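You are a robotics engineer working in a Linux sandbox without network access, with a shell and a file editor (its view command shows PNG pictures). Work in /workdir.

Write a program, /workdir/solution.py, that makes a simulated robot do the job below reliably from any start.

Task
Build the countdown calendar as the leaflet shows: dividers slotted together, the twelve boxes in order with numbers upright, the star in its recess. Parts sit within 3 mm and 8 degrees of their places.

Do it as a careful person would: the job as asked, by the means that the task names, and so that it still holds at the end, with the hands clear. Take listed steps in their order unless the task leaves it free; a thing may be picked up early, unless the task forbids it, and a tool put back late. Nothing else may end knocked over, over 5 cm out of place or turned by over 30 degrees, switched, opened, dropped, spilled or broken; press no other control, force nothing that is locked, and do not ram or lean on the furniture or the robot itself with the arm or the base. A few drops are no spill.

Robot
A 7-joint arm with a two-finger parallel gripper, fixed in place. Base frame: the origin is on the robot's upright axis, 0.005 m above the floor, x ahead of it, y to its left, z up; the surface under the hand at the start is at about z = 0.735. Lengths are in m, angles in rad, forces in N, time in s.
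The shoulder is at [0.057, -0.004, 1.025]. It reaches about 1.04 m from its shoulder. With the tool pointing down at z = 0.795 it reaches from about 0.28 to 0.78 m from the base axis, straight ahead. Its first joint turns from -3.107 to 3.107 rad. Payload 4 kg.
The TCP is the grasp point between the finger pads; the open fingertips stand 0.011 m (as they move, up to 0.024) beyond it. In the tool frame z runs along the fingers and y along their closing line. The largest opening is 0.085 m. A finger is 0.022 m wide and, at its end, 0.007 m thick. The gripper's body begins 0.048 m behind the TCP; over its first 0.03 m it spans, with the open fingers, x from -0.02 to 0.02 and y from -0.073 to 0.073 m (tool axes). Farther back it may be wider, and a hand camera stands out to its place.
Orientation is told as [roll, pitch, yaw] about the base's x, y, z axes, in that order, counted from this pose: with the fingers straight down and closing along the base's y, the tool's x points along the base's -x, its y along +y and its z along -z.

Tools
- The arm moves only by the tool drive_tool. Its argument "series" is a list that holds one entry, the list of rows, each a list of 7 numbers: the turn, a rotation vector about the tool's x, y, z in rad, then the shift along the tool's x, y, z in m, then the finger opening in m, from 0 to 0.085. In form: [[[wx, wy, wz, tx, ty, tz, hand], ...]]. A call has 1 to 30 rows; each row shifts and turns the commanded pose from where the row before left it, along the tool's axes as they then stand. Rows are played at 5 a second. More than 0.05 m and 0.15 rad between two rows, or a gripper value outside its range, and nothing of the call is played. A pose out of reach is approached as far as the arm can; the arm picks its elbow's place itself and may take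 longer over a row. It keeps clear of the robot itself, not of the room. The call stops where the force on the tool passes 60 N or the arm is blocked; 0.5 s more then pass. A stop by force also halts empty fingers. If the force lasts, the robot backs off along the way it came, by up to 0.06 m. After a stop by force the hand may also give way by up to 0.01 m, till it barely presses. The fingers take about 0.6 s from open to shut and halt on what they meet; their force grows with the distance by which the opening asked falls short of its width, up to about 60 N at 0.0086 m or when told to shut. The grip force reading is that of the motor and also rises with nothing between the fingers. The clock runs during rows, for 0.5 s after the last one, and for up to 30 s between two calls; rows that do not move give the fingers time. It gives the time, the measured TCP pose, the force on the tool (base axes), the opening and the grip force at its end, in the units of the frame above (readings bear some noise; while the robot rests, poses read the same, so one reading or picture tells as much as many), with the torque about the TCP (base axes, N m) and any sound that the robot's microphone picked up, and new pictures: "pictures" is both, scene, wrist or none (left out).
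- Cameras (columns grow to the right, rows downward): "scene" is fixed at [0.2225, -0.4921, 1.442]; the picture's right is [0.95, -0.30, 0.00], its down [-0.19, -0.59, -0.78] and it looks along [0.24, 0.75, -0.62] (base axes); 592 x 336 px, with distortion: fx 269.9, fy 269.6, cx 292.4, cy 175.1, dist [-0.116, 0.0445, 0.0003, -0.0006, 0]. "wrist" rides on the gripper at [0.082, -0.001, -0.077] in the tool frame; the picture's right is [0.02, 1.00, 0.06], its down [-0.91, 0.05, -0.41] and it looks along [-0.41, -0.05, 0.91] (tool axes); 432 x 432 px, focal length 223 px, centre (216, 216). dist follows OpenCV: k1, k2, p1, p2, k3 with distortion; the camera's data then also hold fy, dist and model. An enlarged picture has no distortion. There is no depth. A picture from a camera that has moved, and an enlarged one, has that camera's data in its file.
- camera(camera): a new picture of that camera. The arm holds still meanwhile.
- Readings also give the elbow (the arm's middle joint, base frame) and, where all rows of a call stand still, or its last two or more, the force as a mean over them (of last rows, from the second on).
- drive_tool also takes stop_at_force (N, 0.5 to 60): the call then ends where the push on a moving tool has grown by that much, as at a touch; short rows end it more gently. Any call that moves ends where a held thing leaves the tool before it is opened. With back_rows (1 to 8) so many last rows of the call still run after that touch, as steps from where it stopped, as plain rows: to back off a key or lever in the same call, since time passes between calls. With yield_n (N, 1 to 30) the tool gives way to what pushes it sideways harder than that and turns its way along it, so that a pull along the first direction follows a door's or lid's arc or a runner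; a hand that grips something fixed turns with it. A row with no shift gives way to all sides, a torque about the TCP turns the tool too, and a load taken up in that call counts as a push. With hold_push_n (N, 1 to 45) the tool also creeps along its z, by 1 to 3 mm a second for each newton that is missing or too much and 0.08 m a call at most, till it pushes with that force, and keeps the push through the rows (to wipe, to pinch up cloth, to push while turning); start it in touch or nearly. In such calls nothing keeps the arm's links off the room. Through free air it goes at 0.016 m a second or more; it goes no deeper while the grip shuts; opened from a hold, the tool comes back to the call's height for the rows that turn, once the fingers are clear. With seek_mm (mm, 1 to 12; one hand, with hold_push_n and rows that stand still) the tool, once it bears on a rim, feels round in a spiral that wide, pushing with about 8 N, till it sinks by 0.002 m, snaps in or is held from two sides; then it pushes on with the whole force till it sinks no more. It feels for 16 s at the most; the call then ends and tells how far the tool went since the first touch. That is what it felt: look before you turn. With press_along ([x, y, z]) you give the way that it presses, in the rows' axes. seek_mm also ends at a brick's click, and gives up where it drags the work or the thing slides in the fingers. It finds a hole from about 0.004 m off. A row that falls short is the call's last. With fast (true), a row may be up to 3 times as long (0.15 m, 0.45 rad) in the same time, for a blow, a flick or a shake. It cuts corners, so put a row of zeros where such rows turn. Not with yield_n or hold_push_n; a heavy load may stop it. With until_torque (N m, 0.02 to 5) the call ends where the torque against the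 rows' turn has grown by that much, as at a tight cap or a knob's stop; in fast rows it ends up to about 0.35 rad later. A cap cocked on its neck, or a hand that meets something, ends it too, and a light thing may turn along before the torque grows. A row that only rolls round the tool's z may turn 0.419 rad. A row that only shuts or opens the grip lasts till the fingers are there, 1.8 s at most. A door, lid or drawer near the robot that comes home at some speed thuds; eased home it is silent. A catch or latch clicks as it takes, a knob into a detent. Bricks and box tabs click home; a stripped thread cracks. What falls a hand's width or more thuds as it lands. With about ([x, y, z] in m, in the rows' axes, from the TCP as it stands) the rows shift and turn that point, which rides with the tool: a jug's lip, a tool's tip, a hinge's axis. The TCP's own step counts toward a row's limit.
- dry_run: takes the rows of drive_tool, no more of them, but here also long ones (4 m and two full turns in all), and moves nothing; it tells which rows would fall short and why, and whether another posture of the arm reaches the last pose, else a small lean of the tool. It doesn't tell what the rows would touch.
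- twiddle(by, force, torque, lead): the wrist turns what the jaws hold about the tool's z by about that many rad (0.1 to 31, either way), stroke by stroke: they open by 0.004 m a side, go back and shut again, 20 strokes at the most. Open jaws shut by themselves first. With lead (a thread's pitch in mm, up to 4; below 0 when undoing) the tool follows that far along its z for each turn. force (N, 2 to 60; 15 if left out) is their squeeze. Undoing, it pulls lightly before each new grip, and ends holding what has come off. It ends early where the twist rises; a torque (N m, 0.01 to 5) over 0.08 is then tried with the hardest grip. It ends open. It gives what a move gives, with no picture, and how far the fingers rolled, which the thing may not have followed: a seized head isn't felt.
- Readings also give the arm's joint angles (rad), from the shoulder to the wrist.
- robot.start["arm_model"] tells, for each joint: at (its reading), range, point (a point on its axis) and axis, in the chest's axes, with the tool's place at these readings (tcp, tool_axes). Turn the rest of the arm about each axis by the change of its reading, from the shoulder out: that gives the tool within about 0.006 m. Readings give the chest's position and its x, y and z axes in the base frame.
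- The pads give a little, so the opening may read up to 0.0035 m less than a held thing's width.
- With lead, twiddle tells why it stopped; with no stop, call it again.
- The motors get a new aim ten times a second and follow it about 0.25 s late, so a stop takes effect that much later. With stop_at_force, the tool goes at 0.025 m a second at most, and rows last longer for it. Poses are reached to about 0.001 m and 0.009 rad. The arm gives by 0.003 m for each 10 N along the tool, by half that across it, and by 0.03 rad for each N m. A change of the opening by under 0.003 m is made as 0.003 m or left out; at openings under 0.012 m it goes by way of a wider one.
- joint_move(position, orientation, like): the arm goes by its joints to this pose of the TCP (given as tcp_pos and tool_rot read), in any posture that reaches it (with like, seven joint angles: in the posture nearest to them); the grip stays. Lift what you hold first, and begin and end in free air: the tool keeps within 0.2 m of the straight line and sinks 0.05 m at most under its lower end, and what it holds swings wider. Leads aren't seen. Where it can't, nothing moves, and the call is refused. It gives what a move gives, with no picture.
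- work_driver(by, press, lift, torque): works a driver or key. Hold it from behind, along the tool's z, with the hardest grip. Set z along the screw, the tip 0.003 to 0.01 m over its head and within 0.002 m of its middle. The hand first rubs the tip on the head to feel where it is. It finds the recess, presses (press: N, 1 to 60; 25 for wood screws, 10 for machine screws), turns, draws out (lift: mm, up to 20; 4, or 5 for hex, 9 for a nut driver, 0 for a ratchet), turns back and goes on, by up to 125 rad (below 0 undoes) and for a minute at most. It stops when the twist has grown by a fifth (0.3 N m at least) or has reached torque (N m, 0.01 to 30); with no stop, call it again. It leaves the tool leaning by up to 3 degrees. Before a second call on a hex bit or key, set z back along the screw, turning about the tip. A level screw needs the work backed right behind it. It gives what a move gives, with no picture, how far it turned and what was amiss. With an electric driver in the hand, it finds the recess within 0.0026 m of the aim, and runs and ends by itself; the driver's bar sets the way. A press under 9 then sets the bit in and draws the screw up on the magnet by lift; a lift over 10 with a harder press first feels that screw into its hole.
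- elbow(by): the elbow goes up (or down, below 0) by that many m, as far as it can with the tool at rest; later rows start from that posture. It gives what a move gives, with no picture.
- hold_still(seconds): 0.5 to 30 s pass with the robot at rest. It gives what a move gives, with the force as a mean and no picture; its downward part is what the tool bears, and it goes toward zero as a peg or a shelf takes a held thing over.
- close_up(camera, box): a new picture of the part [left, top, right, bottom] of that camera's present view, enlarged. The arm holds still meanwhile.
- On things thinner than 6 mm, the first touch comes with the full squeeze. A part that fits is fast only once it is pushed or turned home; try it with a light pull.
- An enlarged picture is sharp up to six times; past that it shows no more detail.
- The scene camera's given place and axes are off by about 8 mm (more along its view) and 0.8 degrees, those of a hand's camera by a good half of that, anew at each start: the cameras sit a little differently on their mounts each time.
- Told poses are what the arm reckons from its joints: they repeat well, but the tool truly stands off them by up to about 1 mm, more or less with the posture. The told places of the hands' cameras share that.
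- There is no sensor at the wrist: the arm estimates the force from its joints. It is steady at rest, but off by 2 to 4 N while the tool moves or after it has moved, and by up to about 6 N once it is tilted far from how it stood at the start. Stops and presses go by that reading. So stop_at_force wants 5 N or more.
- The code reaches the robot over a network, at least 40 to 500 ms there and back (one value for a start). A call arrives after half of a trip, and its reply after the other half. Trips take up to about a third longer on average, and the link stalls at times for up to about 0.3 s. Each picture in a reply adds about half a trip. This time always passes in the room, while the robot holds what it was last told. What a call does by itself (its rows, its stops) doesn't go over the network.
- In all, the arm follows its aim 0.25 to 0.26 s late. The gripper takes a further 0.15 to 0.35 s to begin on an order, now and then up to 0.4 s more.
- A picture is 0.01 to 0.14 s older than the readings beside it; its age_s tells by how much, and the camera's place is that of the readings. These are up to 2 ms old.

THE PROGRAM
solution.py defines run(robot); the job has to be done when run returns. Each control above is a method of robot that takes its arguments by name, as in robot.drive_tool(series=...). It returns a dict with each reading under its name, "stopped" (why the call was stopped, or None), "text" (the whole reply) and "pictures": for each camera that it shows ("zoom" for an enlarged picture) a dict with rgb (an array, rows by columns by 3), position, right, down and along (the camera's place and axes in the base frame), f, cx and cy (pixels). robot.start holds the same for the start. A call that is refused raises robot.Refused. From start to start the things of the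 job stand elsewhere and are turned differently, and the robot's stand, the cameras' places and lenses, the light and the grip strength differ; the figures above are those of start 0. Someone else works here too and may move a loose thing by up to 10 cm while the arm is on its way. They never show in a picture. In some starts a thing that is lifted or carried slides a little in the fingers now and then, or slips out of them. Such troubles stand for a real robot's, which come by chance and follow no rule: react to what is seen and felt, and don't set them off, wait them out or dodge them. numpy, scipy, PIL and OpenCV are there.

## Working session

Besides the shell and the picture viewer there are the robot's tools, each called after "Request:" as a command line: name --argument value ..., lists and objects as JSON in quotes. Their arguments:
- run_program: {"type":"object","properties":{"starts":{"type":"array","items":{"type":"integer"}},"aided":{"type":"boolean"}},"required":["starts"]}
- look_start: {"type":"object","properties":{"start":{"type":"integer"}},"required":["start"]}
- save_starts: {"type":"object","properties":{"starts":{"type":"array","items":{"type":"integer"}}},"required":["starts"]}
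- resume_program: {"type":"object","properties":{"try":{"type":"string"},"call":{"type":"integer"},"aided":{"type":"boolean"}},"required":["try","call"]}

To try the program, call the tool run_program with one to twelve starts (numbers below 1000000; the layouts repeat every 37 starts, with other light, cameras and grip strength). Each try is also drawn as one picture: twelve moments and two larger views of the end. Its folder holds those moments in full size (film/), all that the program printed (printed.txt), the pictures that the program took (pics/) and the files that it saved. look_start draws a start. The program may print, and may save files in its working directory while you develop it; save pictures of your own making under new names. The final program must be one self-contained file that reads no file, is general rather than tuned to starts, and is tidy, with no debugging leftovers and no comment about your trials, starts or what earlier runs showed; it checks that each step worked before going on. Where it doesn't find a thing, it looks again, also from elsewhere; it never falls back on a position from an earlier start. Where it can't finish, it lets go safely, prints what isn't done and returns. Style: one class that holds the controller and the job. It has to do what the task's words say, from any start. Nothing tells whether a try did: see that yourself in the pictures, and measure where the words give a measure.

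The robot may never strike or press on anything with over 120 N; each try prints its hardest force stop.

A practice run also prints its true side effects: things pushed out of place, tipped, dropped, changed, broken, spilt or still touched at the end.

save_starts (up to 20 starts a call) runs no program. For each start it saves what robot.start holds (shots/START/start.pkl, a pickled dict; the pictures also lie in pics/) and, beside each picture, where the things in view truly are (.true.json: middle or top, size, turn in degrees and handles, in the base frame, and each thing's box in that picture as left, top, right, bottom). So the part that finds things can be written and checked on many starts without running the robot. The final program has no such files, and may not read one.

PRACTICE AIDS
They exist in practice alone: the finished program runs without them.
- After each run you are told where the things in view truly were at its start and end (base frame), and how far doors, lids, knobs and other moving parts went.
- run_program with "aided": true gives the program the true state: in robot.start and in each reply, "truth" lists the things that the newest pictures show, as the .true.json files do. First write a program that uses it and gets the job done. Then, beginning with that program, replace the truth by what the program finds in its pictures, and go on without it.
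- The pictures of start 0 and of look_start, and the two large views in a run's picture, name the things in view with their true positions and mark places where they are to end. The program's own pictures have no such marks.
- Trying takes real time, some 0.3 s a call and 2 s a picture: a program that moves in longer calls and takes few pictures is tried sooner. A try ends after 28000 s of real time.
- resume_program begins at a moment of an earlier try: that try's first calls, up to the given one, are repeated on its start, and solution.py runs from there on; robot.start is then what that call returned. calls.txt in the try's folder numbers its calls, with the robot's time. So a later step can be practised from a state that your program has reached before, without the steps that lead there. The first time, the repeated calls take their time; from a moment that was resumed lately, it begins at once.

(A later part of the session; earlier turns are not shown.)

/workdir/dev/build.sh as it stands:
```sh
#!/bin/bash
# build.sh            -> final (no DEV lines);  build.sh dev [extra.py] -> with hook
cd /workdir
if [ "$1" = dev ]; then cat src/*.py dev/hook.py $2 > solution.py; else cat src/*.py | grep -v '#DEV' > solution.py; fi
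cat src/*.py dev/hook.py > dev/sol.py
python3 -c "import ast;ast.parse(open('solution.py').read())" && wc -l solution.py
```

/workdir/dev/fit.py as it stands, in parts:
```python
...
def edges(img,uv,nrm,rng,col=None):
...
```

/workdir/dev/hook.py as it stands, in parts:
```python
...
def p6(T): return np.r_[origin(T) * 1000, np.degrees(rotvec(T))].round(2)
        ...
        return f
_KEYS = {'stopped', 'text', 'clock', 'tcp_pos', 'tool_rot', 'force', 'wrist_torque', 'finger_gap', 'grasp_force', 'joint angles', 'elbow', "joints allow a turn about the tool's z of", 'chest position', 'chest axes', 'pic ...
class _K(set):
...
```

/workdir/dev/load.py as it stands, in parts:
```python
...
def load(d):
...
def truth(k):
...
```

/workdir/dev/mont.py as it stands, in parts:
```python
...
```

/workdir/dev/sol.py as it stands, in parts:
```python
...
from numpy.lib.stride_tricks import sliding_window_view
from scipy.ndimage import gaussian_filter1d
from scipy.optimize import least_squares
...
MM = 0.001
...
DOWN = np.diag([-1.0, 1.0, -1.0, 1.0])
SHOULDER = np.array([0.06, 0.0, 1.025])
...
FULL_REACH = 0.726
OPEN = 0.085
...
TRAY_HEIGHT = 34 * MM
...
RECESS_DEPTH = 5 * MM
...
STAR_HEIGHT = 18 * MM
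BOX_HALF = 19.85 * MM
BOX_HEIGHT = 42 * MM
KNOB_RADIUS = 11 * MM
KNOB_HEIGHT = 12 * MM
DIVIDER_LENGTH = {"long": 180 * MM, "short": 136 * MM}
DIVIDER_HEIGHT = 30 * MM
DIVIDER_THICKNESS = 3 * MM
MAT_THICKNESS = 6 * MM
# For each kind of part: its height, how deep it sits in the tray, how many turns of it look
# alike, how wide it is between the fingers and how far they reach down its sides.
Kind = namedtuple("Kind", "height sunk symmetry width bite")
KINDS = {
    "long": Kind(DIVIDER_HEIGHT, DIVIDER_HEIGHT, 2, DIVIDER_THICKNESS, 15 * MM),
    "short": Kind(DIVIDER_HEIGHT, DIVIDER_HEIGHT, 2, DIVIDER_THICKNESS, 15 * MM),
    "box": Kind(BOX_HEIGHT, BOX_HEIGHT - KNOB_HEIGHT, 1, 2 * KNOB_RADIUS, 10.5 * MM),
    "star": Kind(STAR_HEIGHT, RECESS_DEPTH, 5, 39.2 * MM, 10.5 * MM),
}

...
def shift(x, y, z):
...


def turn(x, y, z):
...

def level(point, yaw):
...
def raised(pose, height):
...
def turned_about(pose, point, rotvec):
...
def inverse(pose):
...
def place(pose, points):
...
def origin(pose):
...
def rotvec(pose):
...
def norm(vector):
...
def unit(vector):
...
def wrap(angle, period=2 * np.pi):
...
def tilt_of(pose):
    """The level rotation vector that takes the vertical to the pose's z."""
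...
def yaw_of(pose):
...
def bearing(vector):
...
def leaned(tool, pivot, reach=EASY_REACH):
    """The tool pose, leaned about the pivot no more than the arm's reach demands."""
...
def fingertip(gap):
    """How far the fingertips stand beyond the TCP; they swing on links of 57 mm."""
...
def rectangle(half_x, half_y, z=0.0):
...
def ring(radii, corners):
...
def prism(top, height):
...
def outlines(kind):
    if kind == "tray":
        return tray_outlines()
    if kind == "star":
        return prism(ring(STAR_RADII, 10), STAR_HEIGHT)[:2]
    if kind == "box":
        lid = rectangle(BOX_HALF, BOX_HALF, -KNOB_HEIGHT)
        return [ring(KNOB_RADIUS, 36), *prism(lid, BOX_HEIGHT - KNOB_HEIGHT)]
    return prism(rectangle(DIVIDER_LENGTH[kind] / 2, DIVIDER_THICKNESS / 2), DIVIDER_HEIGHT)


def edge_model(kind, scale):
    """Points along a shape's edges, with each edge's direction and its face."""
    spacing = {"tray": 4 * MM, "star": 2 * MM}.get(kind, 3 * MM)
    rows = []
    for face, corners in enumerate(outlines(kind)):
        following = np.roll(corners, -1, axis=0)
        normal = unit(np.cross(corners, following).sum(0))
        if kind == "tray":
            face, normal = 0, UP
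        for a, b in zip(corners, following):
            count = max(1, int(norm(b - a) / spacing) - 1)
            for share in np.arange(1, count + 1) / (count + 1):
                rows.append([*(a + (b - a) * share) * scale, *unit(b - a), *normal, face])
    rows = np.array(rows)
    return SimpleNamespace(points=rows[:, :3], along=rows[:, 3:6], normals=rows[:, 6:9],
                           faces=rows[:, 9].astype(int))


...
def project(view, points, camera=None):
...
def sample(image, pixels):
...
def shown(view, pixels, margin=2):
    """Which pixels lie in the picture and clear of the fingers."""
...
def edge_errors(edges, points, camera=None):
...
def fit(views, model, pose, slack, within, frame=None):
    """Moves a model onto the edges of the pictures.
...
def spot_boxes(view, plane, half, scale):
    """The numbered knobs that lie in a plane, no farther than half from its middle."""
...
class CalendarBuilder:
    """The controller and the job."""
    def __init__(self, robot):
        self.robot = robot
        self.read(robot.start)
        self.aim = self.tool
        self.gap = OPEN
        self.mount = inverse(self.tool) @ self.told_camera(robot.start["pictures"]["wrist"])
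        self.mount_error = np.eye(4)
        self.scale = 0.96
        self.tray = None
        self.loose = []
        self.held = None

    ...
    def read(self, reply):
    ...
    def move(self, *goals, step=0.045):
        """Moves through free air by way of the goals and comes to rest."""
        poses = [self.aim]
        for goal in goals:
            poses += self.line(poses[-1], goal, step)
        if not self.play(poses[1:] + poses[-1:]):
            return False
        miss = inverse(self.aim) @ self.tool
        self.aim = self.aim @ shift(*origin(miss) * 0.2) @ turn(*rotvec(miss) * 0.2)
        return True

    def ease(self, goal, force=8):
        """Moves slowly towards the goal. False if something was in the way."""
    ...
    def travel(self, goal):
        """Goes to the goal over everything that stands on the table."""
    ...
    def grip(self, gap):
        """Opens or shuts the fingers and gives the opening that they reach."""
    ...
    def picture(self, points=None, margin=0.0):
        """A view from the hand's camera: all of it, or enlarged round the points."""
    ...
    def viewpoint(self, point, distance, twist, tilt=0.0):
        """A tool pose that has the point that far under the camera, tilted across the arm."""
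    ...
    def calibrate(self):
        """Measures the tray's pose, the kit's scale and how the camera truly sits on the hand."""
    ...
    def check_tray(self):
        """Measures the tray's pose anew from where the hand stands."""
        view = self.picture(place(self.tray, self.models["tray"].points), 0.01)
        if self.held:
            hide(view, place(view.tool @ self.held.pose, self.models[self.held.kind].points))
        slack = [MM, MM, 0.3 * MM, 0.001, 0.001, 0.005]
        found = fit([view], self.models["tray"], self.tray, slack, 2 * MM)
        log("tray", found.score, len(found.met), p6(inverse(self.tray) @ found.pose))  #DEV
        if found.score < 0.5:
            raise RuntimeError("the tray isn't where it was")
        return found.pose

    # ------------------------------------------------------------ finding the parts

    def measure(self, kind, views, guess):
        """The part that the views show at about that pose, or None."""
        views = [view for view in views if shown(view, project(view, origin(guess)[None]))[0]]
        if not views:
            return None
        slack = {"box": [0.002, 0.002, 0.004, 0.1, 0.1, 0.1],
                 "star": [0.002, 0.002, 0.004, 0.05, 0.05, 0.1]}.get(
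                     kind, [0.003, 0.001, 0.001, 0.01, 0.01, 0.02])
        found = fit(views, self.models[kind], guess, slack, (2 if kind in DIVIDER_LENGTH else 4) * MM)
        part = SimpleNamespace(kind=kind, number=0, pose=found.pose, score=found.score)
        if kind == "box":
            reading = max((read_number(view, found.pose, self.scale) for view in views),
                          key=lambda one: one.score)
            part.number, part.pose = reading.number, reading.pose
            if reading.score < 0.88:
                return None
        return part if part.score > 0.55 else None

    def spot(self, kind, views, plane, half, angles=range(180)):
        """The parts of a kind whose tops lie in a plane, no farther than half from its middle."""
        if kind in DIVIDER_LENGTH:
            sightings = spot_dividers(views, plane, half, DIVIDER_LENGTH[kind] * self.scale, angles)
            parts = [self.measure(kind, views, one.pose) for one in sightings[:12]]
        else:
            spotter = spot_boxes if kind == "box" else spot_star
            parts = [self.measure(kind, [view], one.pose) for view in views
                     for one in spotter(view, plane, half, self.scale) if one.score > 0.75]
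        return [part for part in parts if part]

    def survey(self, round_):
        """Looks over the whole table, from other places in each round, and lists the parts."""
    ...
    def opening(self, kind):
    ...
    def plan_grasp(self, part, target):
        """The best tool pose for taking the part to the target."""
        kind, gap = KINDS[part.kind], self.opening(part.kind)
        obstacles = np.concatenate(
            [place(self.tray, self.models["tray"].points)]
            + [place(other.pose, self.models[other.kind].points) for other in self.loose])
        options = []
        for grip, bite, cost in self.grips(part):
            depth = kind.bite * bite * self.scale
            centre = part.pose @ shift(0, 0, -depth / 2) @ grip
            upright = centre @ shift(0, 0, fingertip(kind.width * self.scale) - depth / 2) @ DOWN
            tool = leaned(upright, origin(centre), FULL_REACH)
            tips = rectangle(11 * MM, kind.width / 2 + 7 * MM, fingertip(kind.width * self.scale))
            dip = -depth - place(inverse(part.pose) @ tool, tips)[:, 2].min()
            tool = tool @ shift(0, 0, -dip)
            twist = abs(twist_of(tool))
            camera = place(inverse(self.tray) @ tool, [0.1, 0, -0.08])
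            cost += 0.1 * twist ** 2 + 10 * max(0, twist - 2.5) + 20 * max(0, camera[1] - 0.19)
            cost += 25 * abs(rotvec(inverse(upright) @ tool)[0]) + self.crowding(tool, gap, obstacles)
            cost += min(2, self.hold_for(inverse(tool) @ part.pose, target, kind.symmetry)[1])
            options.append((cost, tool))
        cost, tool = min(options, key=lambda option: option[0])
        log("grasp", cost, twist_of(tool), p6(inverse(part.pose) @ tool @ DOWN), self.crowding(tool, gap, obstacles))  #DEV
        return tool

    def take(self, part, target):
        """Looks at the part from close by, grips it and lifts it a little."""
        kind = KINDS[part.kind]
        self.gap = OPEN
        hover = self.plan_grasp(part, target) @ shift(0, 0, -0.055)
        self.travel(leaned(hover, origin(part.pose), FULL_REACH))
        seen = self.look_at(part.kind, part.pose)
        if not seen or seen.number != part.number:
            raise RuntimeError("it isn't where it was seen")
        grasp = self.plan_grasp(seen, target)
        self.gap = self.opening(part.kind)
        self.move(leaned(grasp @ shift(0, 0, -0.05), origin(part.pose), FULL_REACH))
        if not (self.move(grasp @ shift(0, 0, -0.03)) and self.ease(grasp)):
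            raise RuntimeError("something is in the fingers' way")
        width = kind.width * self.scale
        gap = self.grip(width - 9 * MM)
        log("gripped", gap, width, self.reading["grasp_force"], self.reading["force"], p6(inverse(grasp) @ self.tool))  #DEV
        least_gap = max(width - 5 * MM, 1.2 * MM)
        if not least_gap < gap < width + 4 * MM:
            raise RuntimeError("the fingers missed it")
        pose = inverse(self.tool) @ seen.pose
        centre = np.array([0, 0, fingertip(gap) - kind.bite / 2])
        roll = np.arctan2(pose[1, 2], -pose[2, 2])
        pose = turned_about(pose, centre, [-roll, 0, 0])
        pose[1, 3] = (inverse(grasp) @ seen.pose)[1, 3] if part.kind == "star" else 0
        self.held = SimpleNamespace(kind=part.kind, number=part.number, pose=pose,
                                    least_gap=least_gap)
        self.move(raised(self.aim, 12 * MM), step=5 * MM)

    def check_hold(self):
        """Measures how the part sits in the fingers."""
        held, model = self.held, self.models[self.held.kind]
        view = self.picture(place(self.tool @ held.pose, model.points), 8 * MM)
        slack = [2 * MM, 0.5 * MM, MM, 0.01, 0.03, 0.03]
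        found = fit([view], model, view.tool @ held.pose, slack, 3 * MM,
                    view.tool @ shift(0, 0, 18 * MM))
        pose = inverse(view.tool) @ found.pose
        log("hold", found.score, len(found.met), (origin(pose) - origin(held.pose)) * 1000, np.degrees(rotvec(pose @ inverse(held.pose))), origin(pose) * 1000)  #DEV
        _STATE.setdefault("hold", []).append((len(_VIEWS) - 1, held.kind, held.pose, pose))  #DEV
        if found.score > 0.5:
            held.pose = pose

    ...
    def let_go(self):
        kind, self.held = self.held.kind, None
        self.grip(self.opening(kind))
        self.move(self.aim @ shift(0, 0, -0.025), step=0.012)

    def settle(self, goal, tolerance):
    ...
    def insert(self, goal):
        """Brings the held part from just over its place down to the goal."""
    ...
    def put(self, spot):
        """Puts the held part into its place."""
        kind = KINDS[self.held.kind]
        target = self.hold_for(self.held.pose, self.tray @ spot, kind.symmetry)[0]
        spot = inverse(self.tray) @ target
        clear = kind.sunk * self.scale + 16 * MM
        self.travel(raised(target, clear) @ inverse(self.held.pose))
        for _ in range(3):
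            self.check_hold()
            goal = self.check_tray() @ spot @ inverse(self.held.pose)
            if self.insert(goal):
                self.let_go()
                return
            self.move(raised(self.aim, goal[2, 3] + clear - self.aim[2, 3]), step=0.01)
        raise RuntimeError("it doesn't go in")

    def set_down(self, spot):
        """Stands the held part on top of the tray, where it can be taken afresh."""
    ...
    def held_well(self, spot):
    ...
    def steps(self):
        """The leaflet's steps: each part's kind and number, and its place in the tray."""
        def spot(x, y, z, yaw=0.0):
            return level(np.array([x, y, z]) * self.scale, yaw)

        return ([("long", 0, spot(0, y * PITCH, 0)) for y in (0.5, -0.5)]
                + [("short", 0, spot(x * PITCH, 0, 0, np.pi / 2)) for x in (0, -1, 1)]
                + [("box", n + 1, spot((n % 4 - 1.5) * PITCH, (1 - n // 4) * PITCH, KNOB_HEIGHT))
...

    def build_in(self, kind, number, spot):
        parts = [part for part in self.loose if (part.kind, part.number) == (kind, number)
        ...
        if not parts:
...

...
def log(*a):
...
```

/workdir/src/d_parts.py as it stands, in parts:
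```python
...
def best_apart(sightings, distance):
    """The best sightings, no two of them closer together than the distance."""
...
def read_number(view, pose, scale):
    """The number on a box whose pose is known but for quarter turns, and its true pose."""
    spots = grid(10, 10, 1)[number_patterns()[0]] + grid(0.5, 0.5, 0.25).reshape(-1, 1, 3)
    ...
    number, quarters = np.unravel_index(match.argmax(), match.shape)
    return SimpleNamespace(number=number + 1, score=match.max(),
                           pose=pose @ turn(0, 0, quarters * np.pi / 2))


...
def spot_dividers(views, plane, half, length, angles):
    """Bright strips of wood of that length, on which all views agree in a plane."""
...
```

View /workdir/view/m.png

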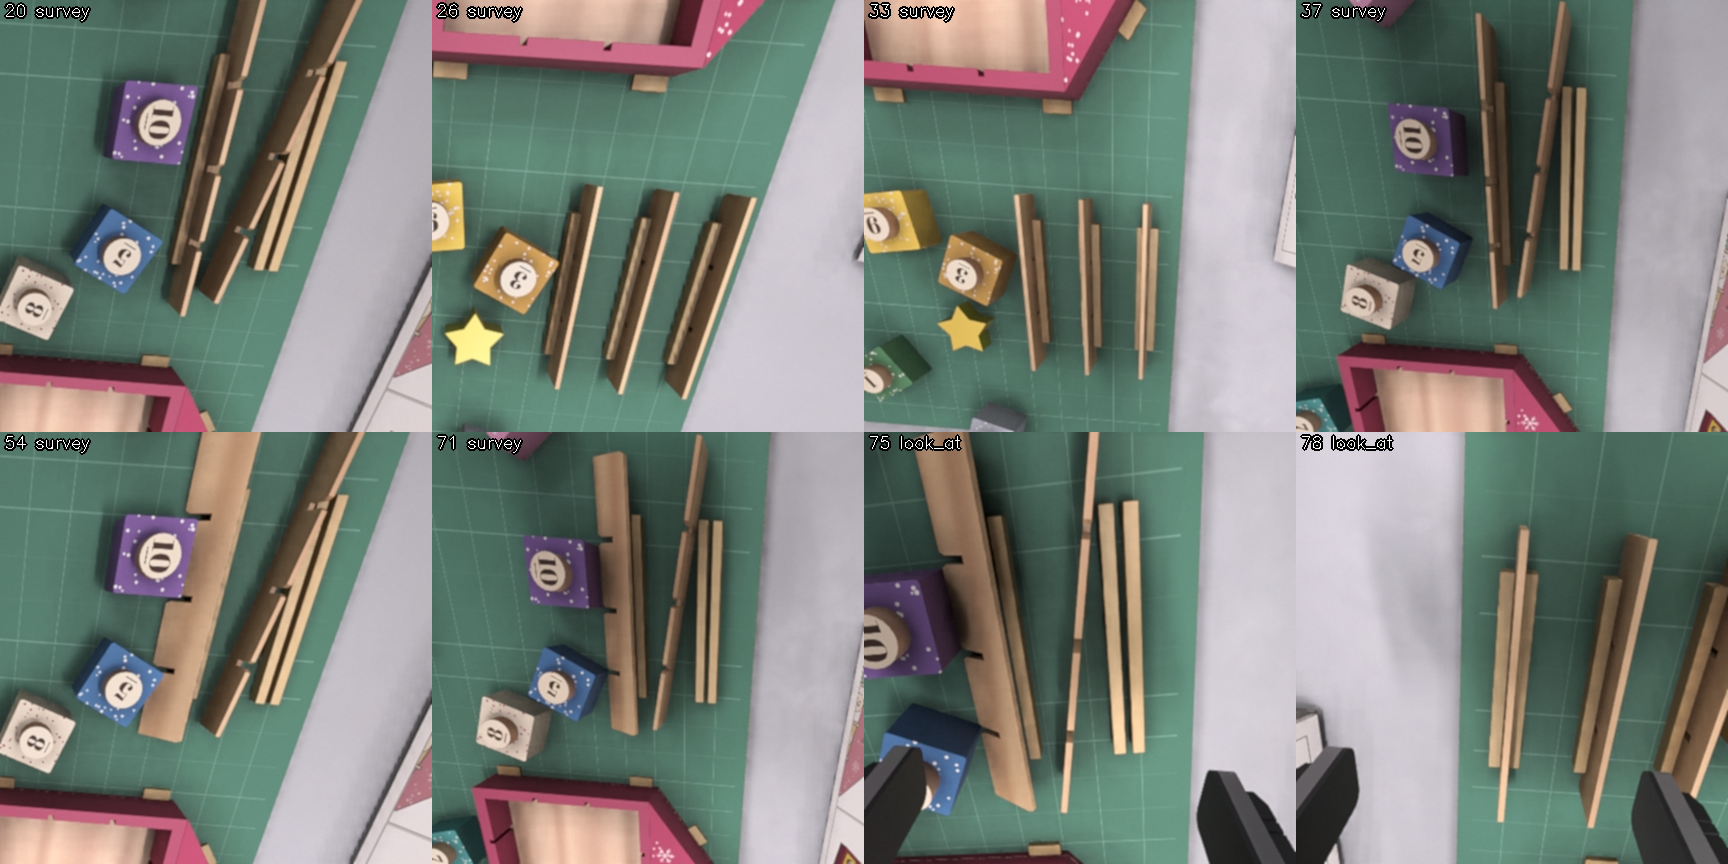

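```bash
cd /workdir && python3 -c "import cv2;print(cv2.__version__, hasattr(cv2,'createLineSegmentDetector'))" && cat > /tmp/t.py <<'E'
import sys; sys.path.insert(0,'dev')
from load import *
# fit visual sizes of box with z fixed on the mat
for d in ('012_start5','012_start0','012_start23','011_start8'):
    R,vs=load('runs/'+d); st=R['state']; s=st['scale']; m=edge_model('box',s); out=[]
    for v in vs:
        if v.by[1]!='look_at': continue
        eye=origin(v.camera); dd=v.camera[:3,:3]@np.r_[(216-v.centre)/v.f,1]; z=st['mat']+.042*s
        S=spot_boxes(v,shift(*eye+dd*(z-eye[2])/dd[2]),0.03,s)
        if not S or S[0].score<0.88: continue
        f0=fit([v],m,S[0].pose,[.002,.002,.004,.1,.1,.1],3*MM)
        if abs(f0.pose[2,3]-z)>0.003 or norm(tilt_of(f0.pose))>0.03 or f0.pose[2,3]-z>0.002 or f0.score<.8: continue
        e=f0.edges[0]; kn=m.points[:,2]>-1e-6; lid=abs(m.points[:,2]+.012*s)<1e-6; bot=m.points[:,2]<-.0419*s; vert=~(kn|lid|bot)
        def err(x):
            p=m.points.copy(); p[kn,:2]*=x[3]/11; p[lid,:2]*=x[4]/19.85; p[vert,:2]*=x[5]/19.85; p[bot,:2]*=x[6]/19.85; p[kn,2]+=x[7]*MM
            return np.r_[edge_errors(e,place(level([x[0]*MM,x[1]*MM,z],x[2]),p)),(x[3:]-[11,19.85,19.85,19.85,0])*.3]
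        x=least_squares(err,np.r_[origin(f0.pose)[:2]/MM,yaw_of(f0.pose),11,19.85,19.85,19.85,0],loss='cauchy',f_scale=.7).x
        out.append([*x[3:],(f0.pose[2,3]-z)*1000])
    print(d,len(out),np.median(out,0).round(2),np.std(out,0).round(2))
E
python3 /tmp/t.py
```

```text
4.12.0 True
012_start5 8 [10.92 19.76 19.41 19.73  0.01 -0.8 ] [0.03 0.02 0.05 0.04 0.07 0.16]
012_start0 8 [10.94 19.79 19.44 19.72  0.1  -0.48] [0.02 0.03 0.07 0.04 0.04 0.17]
012_start23 8 [10.94 19.79 19.42 19.69  0.06 -0.58] [0.02 0.02 0.03 0.04 0.02 0.18]
011_start8 8 [10.98 19.81 19.44 19.74  0.06 -0.46] [0.02 0.03 0.05 0.03 0.03 0.18]
```

```bash
cd /workdir && cat > dev/ed.py <<'E'
def sub(f,*pairs):
    p='/workdir/src/'+f+'.py'; s=open(p).read()
    for a,b in zip(pairs[::2],pairs[1::2]):
        assert s.count(a)==1,(f,s.count(a),a[:80]); s=s.replace(a,b)
    open(p,'w').write(s)
def between(f,a,b,new):
    p='/workdir/src/'+f+'.py'; s=open(p).read(); i=s.index(a); j=s.index(b,i+1) if b else len(s)
    open(p,'w').write(s[:i]+new+s[j:])
E
python3 - <<'E'
import sys; sys.path.insert(0,'dev')
from ed import *
sub('a_head',"BOX_HALF = 19.85","BOX_HALF = 19.78","KNOB_RADIUS = 11 * MM","KNOB_RADIUS = 10.95 * MM",
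'''# alike, how wide it is between the fingers and how far they reach down its sides.
Kind = namedtuple("Kind", "height sunk symmetry width bite")''','''# alike, how wide it is between the fingers, how far they reach down its sides and by how much
# they squeeze it. The boxes are light cartons, which a hard grip would crush.
Kind = namedtuple("Kind", "height sunk symmetry width bite squeeze")''',
'''    "long": Kind(DIVIDER_HEIGHT, DIVIDER_HEIGHT, 2, DIVIDER_THICKNESS, 15 * MM),
    "short": Kind(DIVIDER_HEIGHT, DIVIDER_HEIGHT, 2, DIVIDER_THICKNESS, 15 * MM),
    "box": Kind(BOX_HEIGHT, BOX_HEIGHT - KNOB_HEIGHT, 1, 2 * KNOB_RADIUS, 10.5 * MM),
    "star": Kind(STAR_HEIGHT, RECESS_DEPTH, 5, 39.2 * MM, 10.5 * MM),
''','''    "long": Kind(DIVIDER_HEIGHT, DIVIDER_HEIGHT, 2, DIVIDER_THICKNESS, 15 * MM, 3 * MM),
    "short": Kind(DIVIDER_HEIGHT, DIVIDER_HEIGHT, 2, DIVIDER_THICKNESS, 15 * MM, 3 * MM),
    "box": Kind(BOX_HEIGHT, BOX_HEIGHT - KNOB_HEIGHT, 1, 2 * KNOB_RADIUS, 9.7 * MM, 3 * MM),
    "star": Kind(STAR_HEIGHT, RECESS_DEPTH, 5, 39.2 * MM, 10.5 * MM, 4 * MM),
''')
sub('b_geometry','''        lid = rectangle(BOX_HALF, BOX_HALF, -KNOB_HEIGHT)
        return [ring(KNOB_RADIUS, 36), *prism(lid, BOX_HEIGHT - KNOB_HEIGHT)]
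''','''        lid = rectangle(BOX_HALF, BOX_HALF, -KNOB_HEIGHT)
        return [ring(KNOB_RADIUS, 36), *prism(lid, BOX_HEIGHT - KNOB_HEIGHT)]
''','''            count = max(1, int(norm(b - a) / spacing) - 1)
''','''            count = max(1, int(norm(b - a) / spacing) - 1)
            if kind == "box" and a[2] != b[2]:
                a, b = np.array([a, b]) * [BOX_ROUNDING, BOX_ROUNDING, 1]
''')
sub('a_head',"BOX_HEIGHT = 42","BOX_ROUNDING = 0.982\nBOX_HEIGHT = 42")
s=open('src/d_parts.py').read()
s+='''
def find_ends(views, pose, scale):
    """Which kind of divider lies along the x axis of the pose, and where its middle is."""
    x = np.arange(-170, 171) * MM
    steps, weights = np.zeros(len(x)), np.full(len(x), 0.5)
    for view in views:
        eye = unit(place(inverse(pose), origin(view.camera)))
        side = np.sign(eye[1]) * DIVIDER_THICKNESS / 2
        lines = [(0, 0)] * int(eye[2] > 0.5)
        lines += [(side, -depth * MM) for depth, least in ((6, 0.15), (12, 0.1), (24, 0.6))
                  if abs(eye[1]) > least]
        for y, z in lines:
            pixels = project(view, place(pose, np.stack([x, y + 0 * x, z + 0 * x], 1)))
            colours = median_filter(np.log(sample(view.rgb, pixels) + 25), (15, 1))
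            colours -= 0.7 * colours.mean(1, keepdims=True)
            seen = minimum_filter(shown(view, pixels), 11)
            steps += seen * np.tanh(25 * norm(gaussian_filter1d(colours, 1.2, axis=0, order=1)))
            weights += seen
    options = []
    for kind, length in DIVIDER_LENGTH.items():
        half = round(length * scale / MM / 2)
        match = np.sqrt(np.roll(steps / weights, half) * np.roll(steps / weights, -half))
        match *= abs(x) < 0.075
        options.append((match.max(), kind, x[match.argmax()]))
    clarity, kind, middle = max(options)
    return clarity, kind, pose @ shift(middle, 0, 0)

'''
open('src/d_parts.py','w').write(s)
sub('a_head',"import gaussian_filter1d","import gaussian_filter1d, median_filter, minimum_filter")
sub('e_control',"shift(*origin(miss) * 0.2) @ turn(*rotvec(miss) * 0.2)","shift(*origin(miss) * 0.4) @ turn(*rotvec(miss) * 0.1)")
between('f_find',"    def measure(","    def spot(",'''    def measure(self, kind, views, guess):
        """The part that the views show at about that pose, or None."""
        views = [view for view in views if shown(view, project(view, origin(guess)[None]))[0]]
        if not views:
            return None
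        if kind in DIVIDER_LENGTH:
            slack = [0.002, 0.001, 0.001, 0.01, 0.01, 0.02]
            found = fit(views, self.models["short"], guess, slack, 2 * MM)
            clarity, kind, guess = find_ends(views, found.pose, self.scale)
            found = fit(views, self.models[kind], guess, slack, 2 * MM)
            number, pose, score = 0, found.pose, np.sqrt(clarity * found.score)
        elif kind == "box":
            found = fit(views, self.models[kind], guess, [0.002, 0.002, 0.004, 0.1, 0.1, 0.1], 4 * MM)
            likeness, number, pose = read_number(views[0], found.pose, self.scale)
            score = (likeness + found.score) / 2 * (likeness > 0.88)
        else:
            found = fit(views, self.models[kind], guess, [0.002, 0.002, 0.004, 0.05, 0.05, 0.1], 4 * MM)
            number, pose, score = 0, found.pose, found.score
        part = SimpleNamespace(kind=kind, number=number, pose=pose, score=score)
        return self.rested(part) if score > 0.6 else None

    def rested(self, part):
        """The part, set level on the tray, the mat or the table if it seems to stand on one."""
        foot = part.pose[2, 3] - KINDS[part.kind].height * self.scale
        for ground in (self.tray[2, 3], self.mat, self.mat - MAT_THICKNESS):
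            if abs(foot - ground) < 2 * MM and norm(tilt_of(part.pose)) < 0.03:
                part.pose = raised(level(origin(part.pose), yaw_of(part.pose)), ground - foot)
        return part

''')
sub('d_parts','''    """The number on a box whose pose is known but for quarter turns, and its true pose."""''','''    """Reads a box whose pose is known but for quarter turns: likeness, number and true pose."""''',
'''    return SimpleNamespace(number=number + 1, score=match.max(),
                           pose=pose @ turn(0, 0, quarters * np.pi / 2))''','''    return match.max(), int(number) + 1, pose @ turn(0, 0, quarters * np.pi / 2)''')
E
dev/build.sh dev; cat >> dev/load.py <<'E'
def builder(R):
    b=CalendarBuilder.__new__(CalendarBuilder); b.__dict__.update(R['state']); b.loose=[]; b.held=None
    b.models={k:edge_model(k,b.scale) for k in ("tray","long","short","box","star")}
    return b
E
cat > /tmp/t.py <<'E'
import sys; sys.path.insert(0,'dev')
from load import *
import time
for d in ('011_start15','012_start5','012_start0','012_start23','011_start8'):
    R,vs=load('runs/'+d); b=builder(R); k=int(d.split('start')[1]); t0=time.time()
    sv=[v for v in vs if v.by[1]=='survey'][:15]; T=[t for t in truth(k) if 'divider' in t['name']]
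    for drop in (0,.006):
        pl=raised(b.tray,-.004*b.scale-drop)
        S=spot_dividers(sv,pl,0.4,.136*b.scale,range(180)); o=[]
        for x in S[:12]:
            p=b.measure('short',sv,x.pose)
            if not p: o.append(f'{x.score:.2f}:-'); continue
            e,n=min((norm(place(p.pose,[0,0,-.014])-t['centre']),t['name']) for t in T)
            o.append(f'{x.score:.2f}:{p.kind[0]}{n[0]}{p.score:.2f}/{e*1000:.0f}')
        print(k,drop,' '.join(o),round(time.time()-t0,1))
E
python3 /tmp/t.py
```

```text
1131 solution.py
15 0 0.99:ss0.85/1 0.98:ss0.82/1 0.97:ss0.83/1 0.73:ss0.83/1 0.65:ll0.82/2 0.64:ll0.63/1 0.61:ss0.83/1 0.59:- 0.50:ll0.83/2 0.48:ll0.63/1 0.47:ss0.82/1 0.47:ll0.76/2 3.0
15 0.006 0.39:ss0.77/5 0.33:- 0.32:ss0.77/5 0.28:ss0.82/5 0.28:ss0.77/5 0.22:ss0.82/6 0.19:- 0.18:- 0.18:ll0.71/6 0.18:- 0.18:ss0.69/5 0.17:ss0.82/6 5.9
5 0 0.91:ss0.82/1 0.91:ss0.92/2 0.86:ss0.92/2 0.82:ll0.80/1 0.72:- 0.69:- 0.67:ll0.91/2 0.67:ll0.79/1 0.62:ll0.82/2 0.60:ll0.80/1 0.56:ss0.82/1 0.56:ll0.78/1 3.3
5 0.006 0.64:- 0.54:- 0.54:- 0.43:ss0.70/9 0.40:ss0.65/8 0.40:- 0.34:- 0.31:- 0.31:ss0.69/9 0.31:ll0.69/7 0.30:- 0.30:ss0.78/7 6.4
0 0 0.92:ss0.93/1 0.90:ss0.91/1 0.87:ss0.93/1 0.80:ll0.92/2 0.75:ll0.87/1 0.72:ll0.87/1 0.71:- 0.71:- 0.63:ll0.87/1 0.61:ll0.86/1 0.56:ll0.86/1 0.52:ll0.92/2 3.0
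0 0.006 0.61:- 0.53:- 0.40:ll0.68/5 0.37:ll0.70/3 0.33:ll0.68/5 0.31:- 0.27:- 0.25:- 0.20:- 0.19:- 0.19:- 0.18:ll0.67/3 5.9
23 0 1.00:ss0.93/1 1.00:ss0.87/1 0.97:ss0.92/1 0.84:ll0.87/1 0.80:ll0.86/1 0.74:ll0.81/1 0.70:ll0.84/1 0.62:ss0.87/1 0.59:ll0.85/1 0.44:ss0.92/1 0.44:ss0.92/1 0.42:- 3.3
23 0.006 0.32:- 0.32:- 0.31:- 0.25:ss0.77/6 0.23:- 0.23:ss0.75/6 0.21:ll0.71/6 0.21:ss0.62/10 0.21:- 0.21:ss0.77/6 0.21:ll0.70/5 0.20:- 6.4
8 0 1.00:ss0.84/1 0.99:ss0.93/1 0.99:ss0.87/1 0.82:- 0.75:ll0.91/1 0.74:ll0.90/1 0.73:ll0.81/1 0.71:ss0.93/1 0.69:- 0.68:- 0.52:ll0.83/1 0.51:ss0.86/1 3.1
8 0.006 0.73:- 0.71:- 0.51:- 0.46:- 0.44:- 0.44:ll0.69/5 0.34:ll0.70/5 0.34:- 0.32:- 0.32:ss0.74/7 0.32:ll0.69/5 0.31:- 6.0
```

```bash
cd /workdir && python3 - <<'E'
import sys; sys.path.insert(0,'dev')
from ed import *
between('f_find',"    def spot(",None,'''    def spot_blocks(self, kind, views, planes, half):
        """The boxes or stars whose tops lie in the planes, within half of their middles."""
        spotter = spot_boxes if kind == "box" else spot_star
        parts = [self.measure(kind, [view], one.pose) for view, plane in product(views, planes)
                 for one in spotter(view, plane, half, self.scale) if one.score > 0.75]
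        return [part for part in parts if part]

    def spot_standing(self, views, planes, half, angles=range(180)):
        """The dividers whose top edges lie in the planes, within half of their middles."""
        length = DIVIDER_LENGTH["short"] * self.scale
        sightings = [one for plane in planes
                     for one in spot_dividers(views, plane, half, length, angles)]
        parts = []
        for one in sorted(sightings, key=lambda sighting: -sighting.score)[:30]:
            if not any(on_divider(origin(one.pose), other) for other in parts):
                part = self.measure("short", views, one.pose)
                if part and not any(on_divider(origin(part.pose), other) for other in parts):
                    parts.append(part)
        return parts

    def planes(self, kind, x, y, grounds):
        """The planes of the tops of such parts, if they stand so high over the mat."""
        top = (KINDS[kind].height - TRAY_HEIGHT) * self.scale
        return [self.tray @ shift(x, y, top + ground) for ground in grounds]

    def stand_over(self, x, y):
        """Takes the camera over a spot, given in the tray's axes."""
        point = place(self.tray, [x, y, 0])
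        point[:2] *= max(1.0, 0.4 / norm(point[:2]))
        self.gap = OPEN
        self.travel(self.viewpoint(point, 0.3, wrap(yaw_of(self.tray) - bearing(point) + np.pi)))

    def survey(self, aside=0.0, back=0.0):
        """Looks over the whole table and lists the parts."""
        columns = aside + 0.2 * np.arange(-2, 3)
        stations = [(x, -0.06, (-0.11, 0.09)) for x in columns]
        stations += [(x, 0.16, (0.08,)) for x in columns[::-1]]
        views, blocks = [], []
        for x, y, rows in stations:
            self.stand_over(x, y + back)
            for row in np.add(rows, back):
                views.append(self.picture(place(self.tray, rectangle(0.14, 0.12) + [x, row, 0])))
                for kind in ("box", "star"):
                    planes = self.planes(kind, x, row, (0, 0.03))
                    blocks += self.spot_blocks(kind, views[-1:], planes, 0.17)
        planes = self.planes("short", 0, 0, (0, -MAT_THICKNESS))
        self.parts = best_apart(blocks, 25 * MM) + self.spot_standing(views, planes, 0.4)
        for part in self.parts: log("loose", part.kind, part.number, part.score, p6(inverse(self.tray) @ part.pose))  #DEV

    def search(self, kind, point):
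        """Looks round a point from three sides and lists anew the parts that are near it."""
        x, y, _ = place(inverse(self.tray), point)
        half = 0.18 if kind in DIVIDER_LENGTH else 0.13
        views = []
        for aside, back in ((0.04, -0.11), (-0.07, 0), (0.04, 0.11)):
            self.stand_over(x + aside, y + back)
            views.append(self.picture(place(self.tray, rectangle(half, 0.12) + [x, y, 0])))
        found = best_apart(
            [part for block in ("box", "star") for part in self.spot_blocks(
                block, views, self.planes(block, x, y, (0, 0.018, 0.036)), half)], 25 * MM)
        grounds = (0, -MAT_THICKNESS, TRAY_HEIGHT * self.scale)
        found += self.spot_standing(views, self.planes("short", x, y, grounds), 0.12)
        for part in found: log("found", part.kind, part.number, part.score, p6(inverse(self.tray) @ part.pose))  #DEV
        self.parts = found + [
            part for part in self.parts if norm((origin(part.pose) - point)[:2]) > 0.06
            and all(norm(origin(part.pose) - origin(new.pose)) > 12 * MM for new in found)]

    def look_at(self, kind, guess):
        """The part of that kind close to the guess, in a new picture, or None."""
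        view = self.picture(place(guess, self.models[kind].points), 12 * MM)
        if kind in DIVIDER_LENGTH:
            parts = [self.measure(kind, [view], guess)]
        else:
            parts = self.spot_blocks(kind, [view], [guess], 10 * MM)
        for part in parts:
            log("look", kind, part and (part.kind, part.number, round(part.score, 2), p6(inverse(guess) @ part.pose)))  #DEV
            if part and part.kind == kind and norm(origin(part.pose) - origin(guess)) < 12 * MM:
                return part
        return None
''')
sub('f_find','''            raise RuntimeError("the tray isn't where it was")
        return found.pose
''','''            raise RuntimeError("the tray isn't where it was")
        self.tray = level([*found.pose[:2, 3], self.tray[2, 3]], yaw_of(found.pose))
''',"slack = [MM, MM, 0.3 * MM, 0.001, 0.001, 0.005]","slack = [MM, MM, 0.3 * MM, 0.001, 0.001, 0.01]","self.tray, slack, 2 * MM)","self.tray, slack, 3 * MM)")
s=open('src/d_parts.py').read()
s+='''
def on_divider(point, divider):
    """Whether a point lies on the line of a divider's top edge."""
    x, y, _ = abs(place(inverse(divider.pose), point))
    return x < DIVIDER_LENGTH[divider.kind] / 2 and y < 7 * MM

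'''
open('src/d_parts.py','w').write(s)
sub('e_control',"self.loose = []","self.parts = []")
sub('g_job',"for other in self.loose])","for other in self.parts])")
between('g_job',"    def take(","    def check_hold(",'''    def take(self, part, target):
        """Looks at the part from close by, grips it and lifts it a little."""
        kind = KINDS[part.kind]
        self.gap = OPEN
        hover = self.plan_grasp(part, target) @ shift(0, 0, -0.055)
        self.travel(leaned(hover, origin(part.pose), FULL_REACH))
        seen = self.look_at(part.kind, part.pose)
        if not seen or seen.number != part.number:
            raise RuntimeError("it isn't where it was seen")
        grasp = self.plan_grasp(seen, target)
        self.gap = self.opening(part.kind)
        approach = [leaned(grasp @ shift(0, 0, -0.05), origin(part.pose), FULL_REACH),
                    grasp @ shift(0, 0, -kind.bite - 6 * MM)]
        if not (self.move(*approach) and self.ease(grasp)):
            raise RuntimeError("something is in the fingers' way")
        if self.tool[2, 3] < grasp[2, 3] - MM:
            self.move(raised(self.aim, 1.2 * MM))
        width = kind.width * self.scale
        gap = self.grip(width - kind.squeeze)
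        log("gripped", (gap - width) * 1000, self.reading["grasp_force"], self.reading["force"], p6(inverse(grasp) @ self.tool))  #DEV
        least_gap = self.gap + 1.2 * MM
        if not least_gap < gap < width + 4 * MM:
            raise RuntimeError("the fingers missed it")
        pose = inverse(self.tool) @ seen.pose
        centre = np.array([0, 0, fingertip(gap) - kind.bite / 2])
        pose = turned_about(pose, centre, [-np.arctan2(pose[1, 2], -pose[2, 2]), 0, 0])
        if part.kind in DIVIDER_LENGTH:
            pose = turned_about(pose, centre, [0, 0, -wrap(bearing(pose[:2, 0]), np.pi)])
        pose[1, 3] = (inverse(grasp) @ seen.pose)[1, 3] if part.kind == "star" else 0
        self.held = SimpleNamespace(kind=part.kind, number=part.number, pose=pose,
                                    least_gap=least_gap)
        if not self.move(raised(self.aim, 12 * MM), step=6.5 * MM):
            raise RuntimeError("it is stuck")

''')
sub('g_job','''            goal = self.check_tray() @ spot @ inverse(self.held.pose)
''','''            self.check_tray()
            goal = self.tray @ spot @ inverse(self.held.pose)
''','''        self.move(self.aim @ shift(0, 0, -0.025), step=0.012)
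''','''        self.move(self.aim @ shift(0, 0, -0.015), self.aim @ shift(0, 0, -0.03))
''',"for x in (0, -1, 1)]","for x in (-1, 1, 0)]")
between('g_job',"    def build_in(",None,'''    def sits_at(self, part, step):
        """Whether the part is the step's own and sits in its place."""
        kind, number, spot = step
        off = inverse(self.tray @ spot) @ part.pose
        return ((part.kind, part.number) == (kind, number) and norm(origin(off)) < 2.7 * MM
                and norm(tilt_of(off)) < 0.08
                and abs(wrap(yaw_of(off), 2 * np.pi / KINDS[kind].symmetry)) < 0.1)

    def candidates(self, step):
        """The listed parts that would do for the step, nearest first."""
        parts = [part for part in self.parts if (part.kind, part.number) == step[:2]
                 and not any(self.sits_at(part, other) for other in self.steps())]
        return sorted(parts, key=lambda part: norm(origin(part.pose) - SHOULDER))

    def build_in(self, part, step):
        """Takes the part to the step's place and checks that it sits there."""
        kind, _, spot = step
        self.parts = [other for other in self.parts if other is not part]
        self.take(part, self.tray @ spot)
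        if not self.held_well(spot):
            self.take(self.set_down(spot), self.tray @ spot)
        self.put(spot)
        self.gap = OPEN
        self.move(raised(self.aim, 0.025))
        seen = self.look_at(kind, self.tray @ spot)
        if not (seen and self.sits_at(seen, step)):
            raise RuntimeError("it doesn't sit in its place")
        self.parts.append(seen)

    def do_step(self, step):
        log("=====", *step[:2])  #DEV
        for _ in range(4):
            for aside, back in ((0, 0), (0.1, -0.1)):
                if any(self.sits_at(part, step) for part in self.parts):
                    return
                if not self.candidates(step):
                    if _STATE.get("skip"): print("SKIP", *step[:2]); return  #DEV
                    self.survey(aside, back)
            if not self.candidates(step):
                raise RuntimeError("it is nowhere to be seen")
            try:
                return self.build_in(self.candidates(step)[0], step)
            except RuntimeError as trouble:
                log("TROUBLE", trouble, p6(inverse(self.tray) @ self.tool @ DOWN)); print(len(_REC), *step[:2], trouble)  #DEV
                if self.held:
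                    self.set_down(step[2])
                point = origin(self.tool)
                self.grip(max(self.gap, self.opening(step[0])))
                self.move(raised(self.aim, 0.03))
                self.search(step[0], point)
        raise RuntimeError("it wouldn't go into its place")

    def run(self):
        self.calibrate()
        self.survey()
        for step in self.steps():
            self.do_step(step)
        self.stand_over(0, 0)


def run(robot):
    CalendarBuilder(robot).run()
''')
E
sed -i "s/'taken', 'truth'}/'taken', 'truth', 'mean force'}/" dev/hook.py
echo '_STATE["skip"]=True' > dev/x_skip.py; dev/build.sh dev dev/x_skip.py
```

```text
1197 solution.py
```

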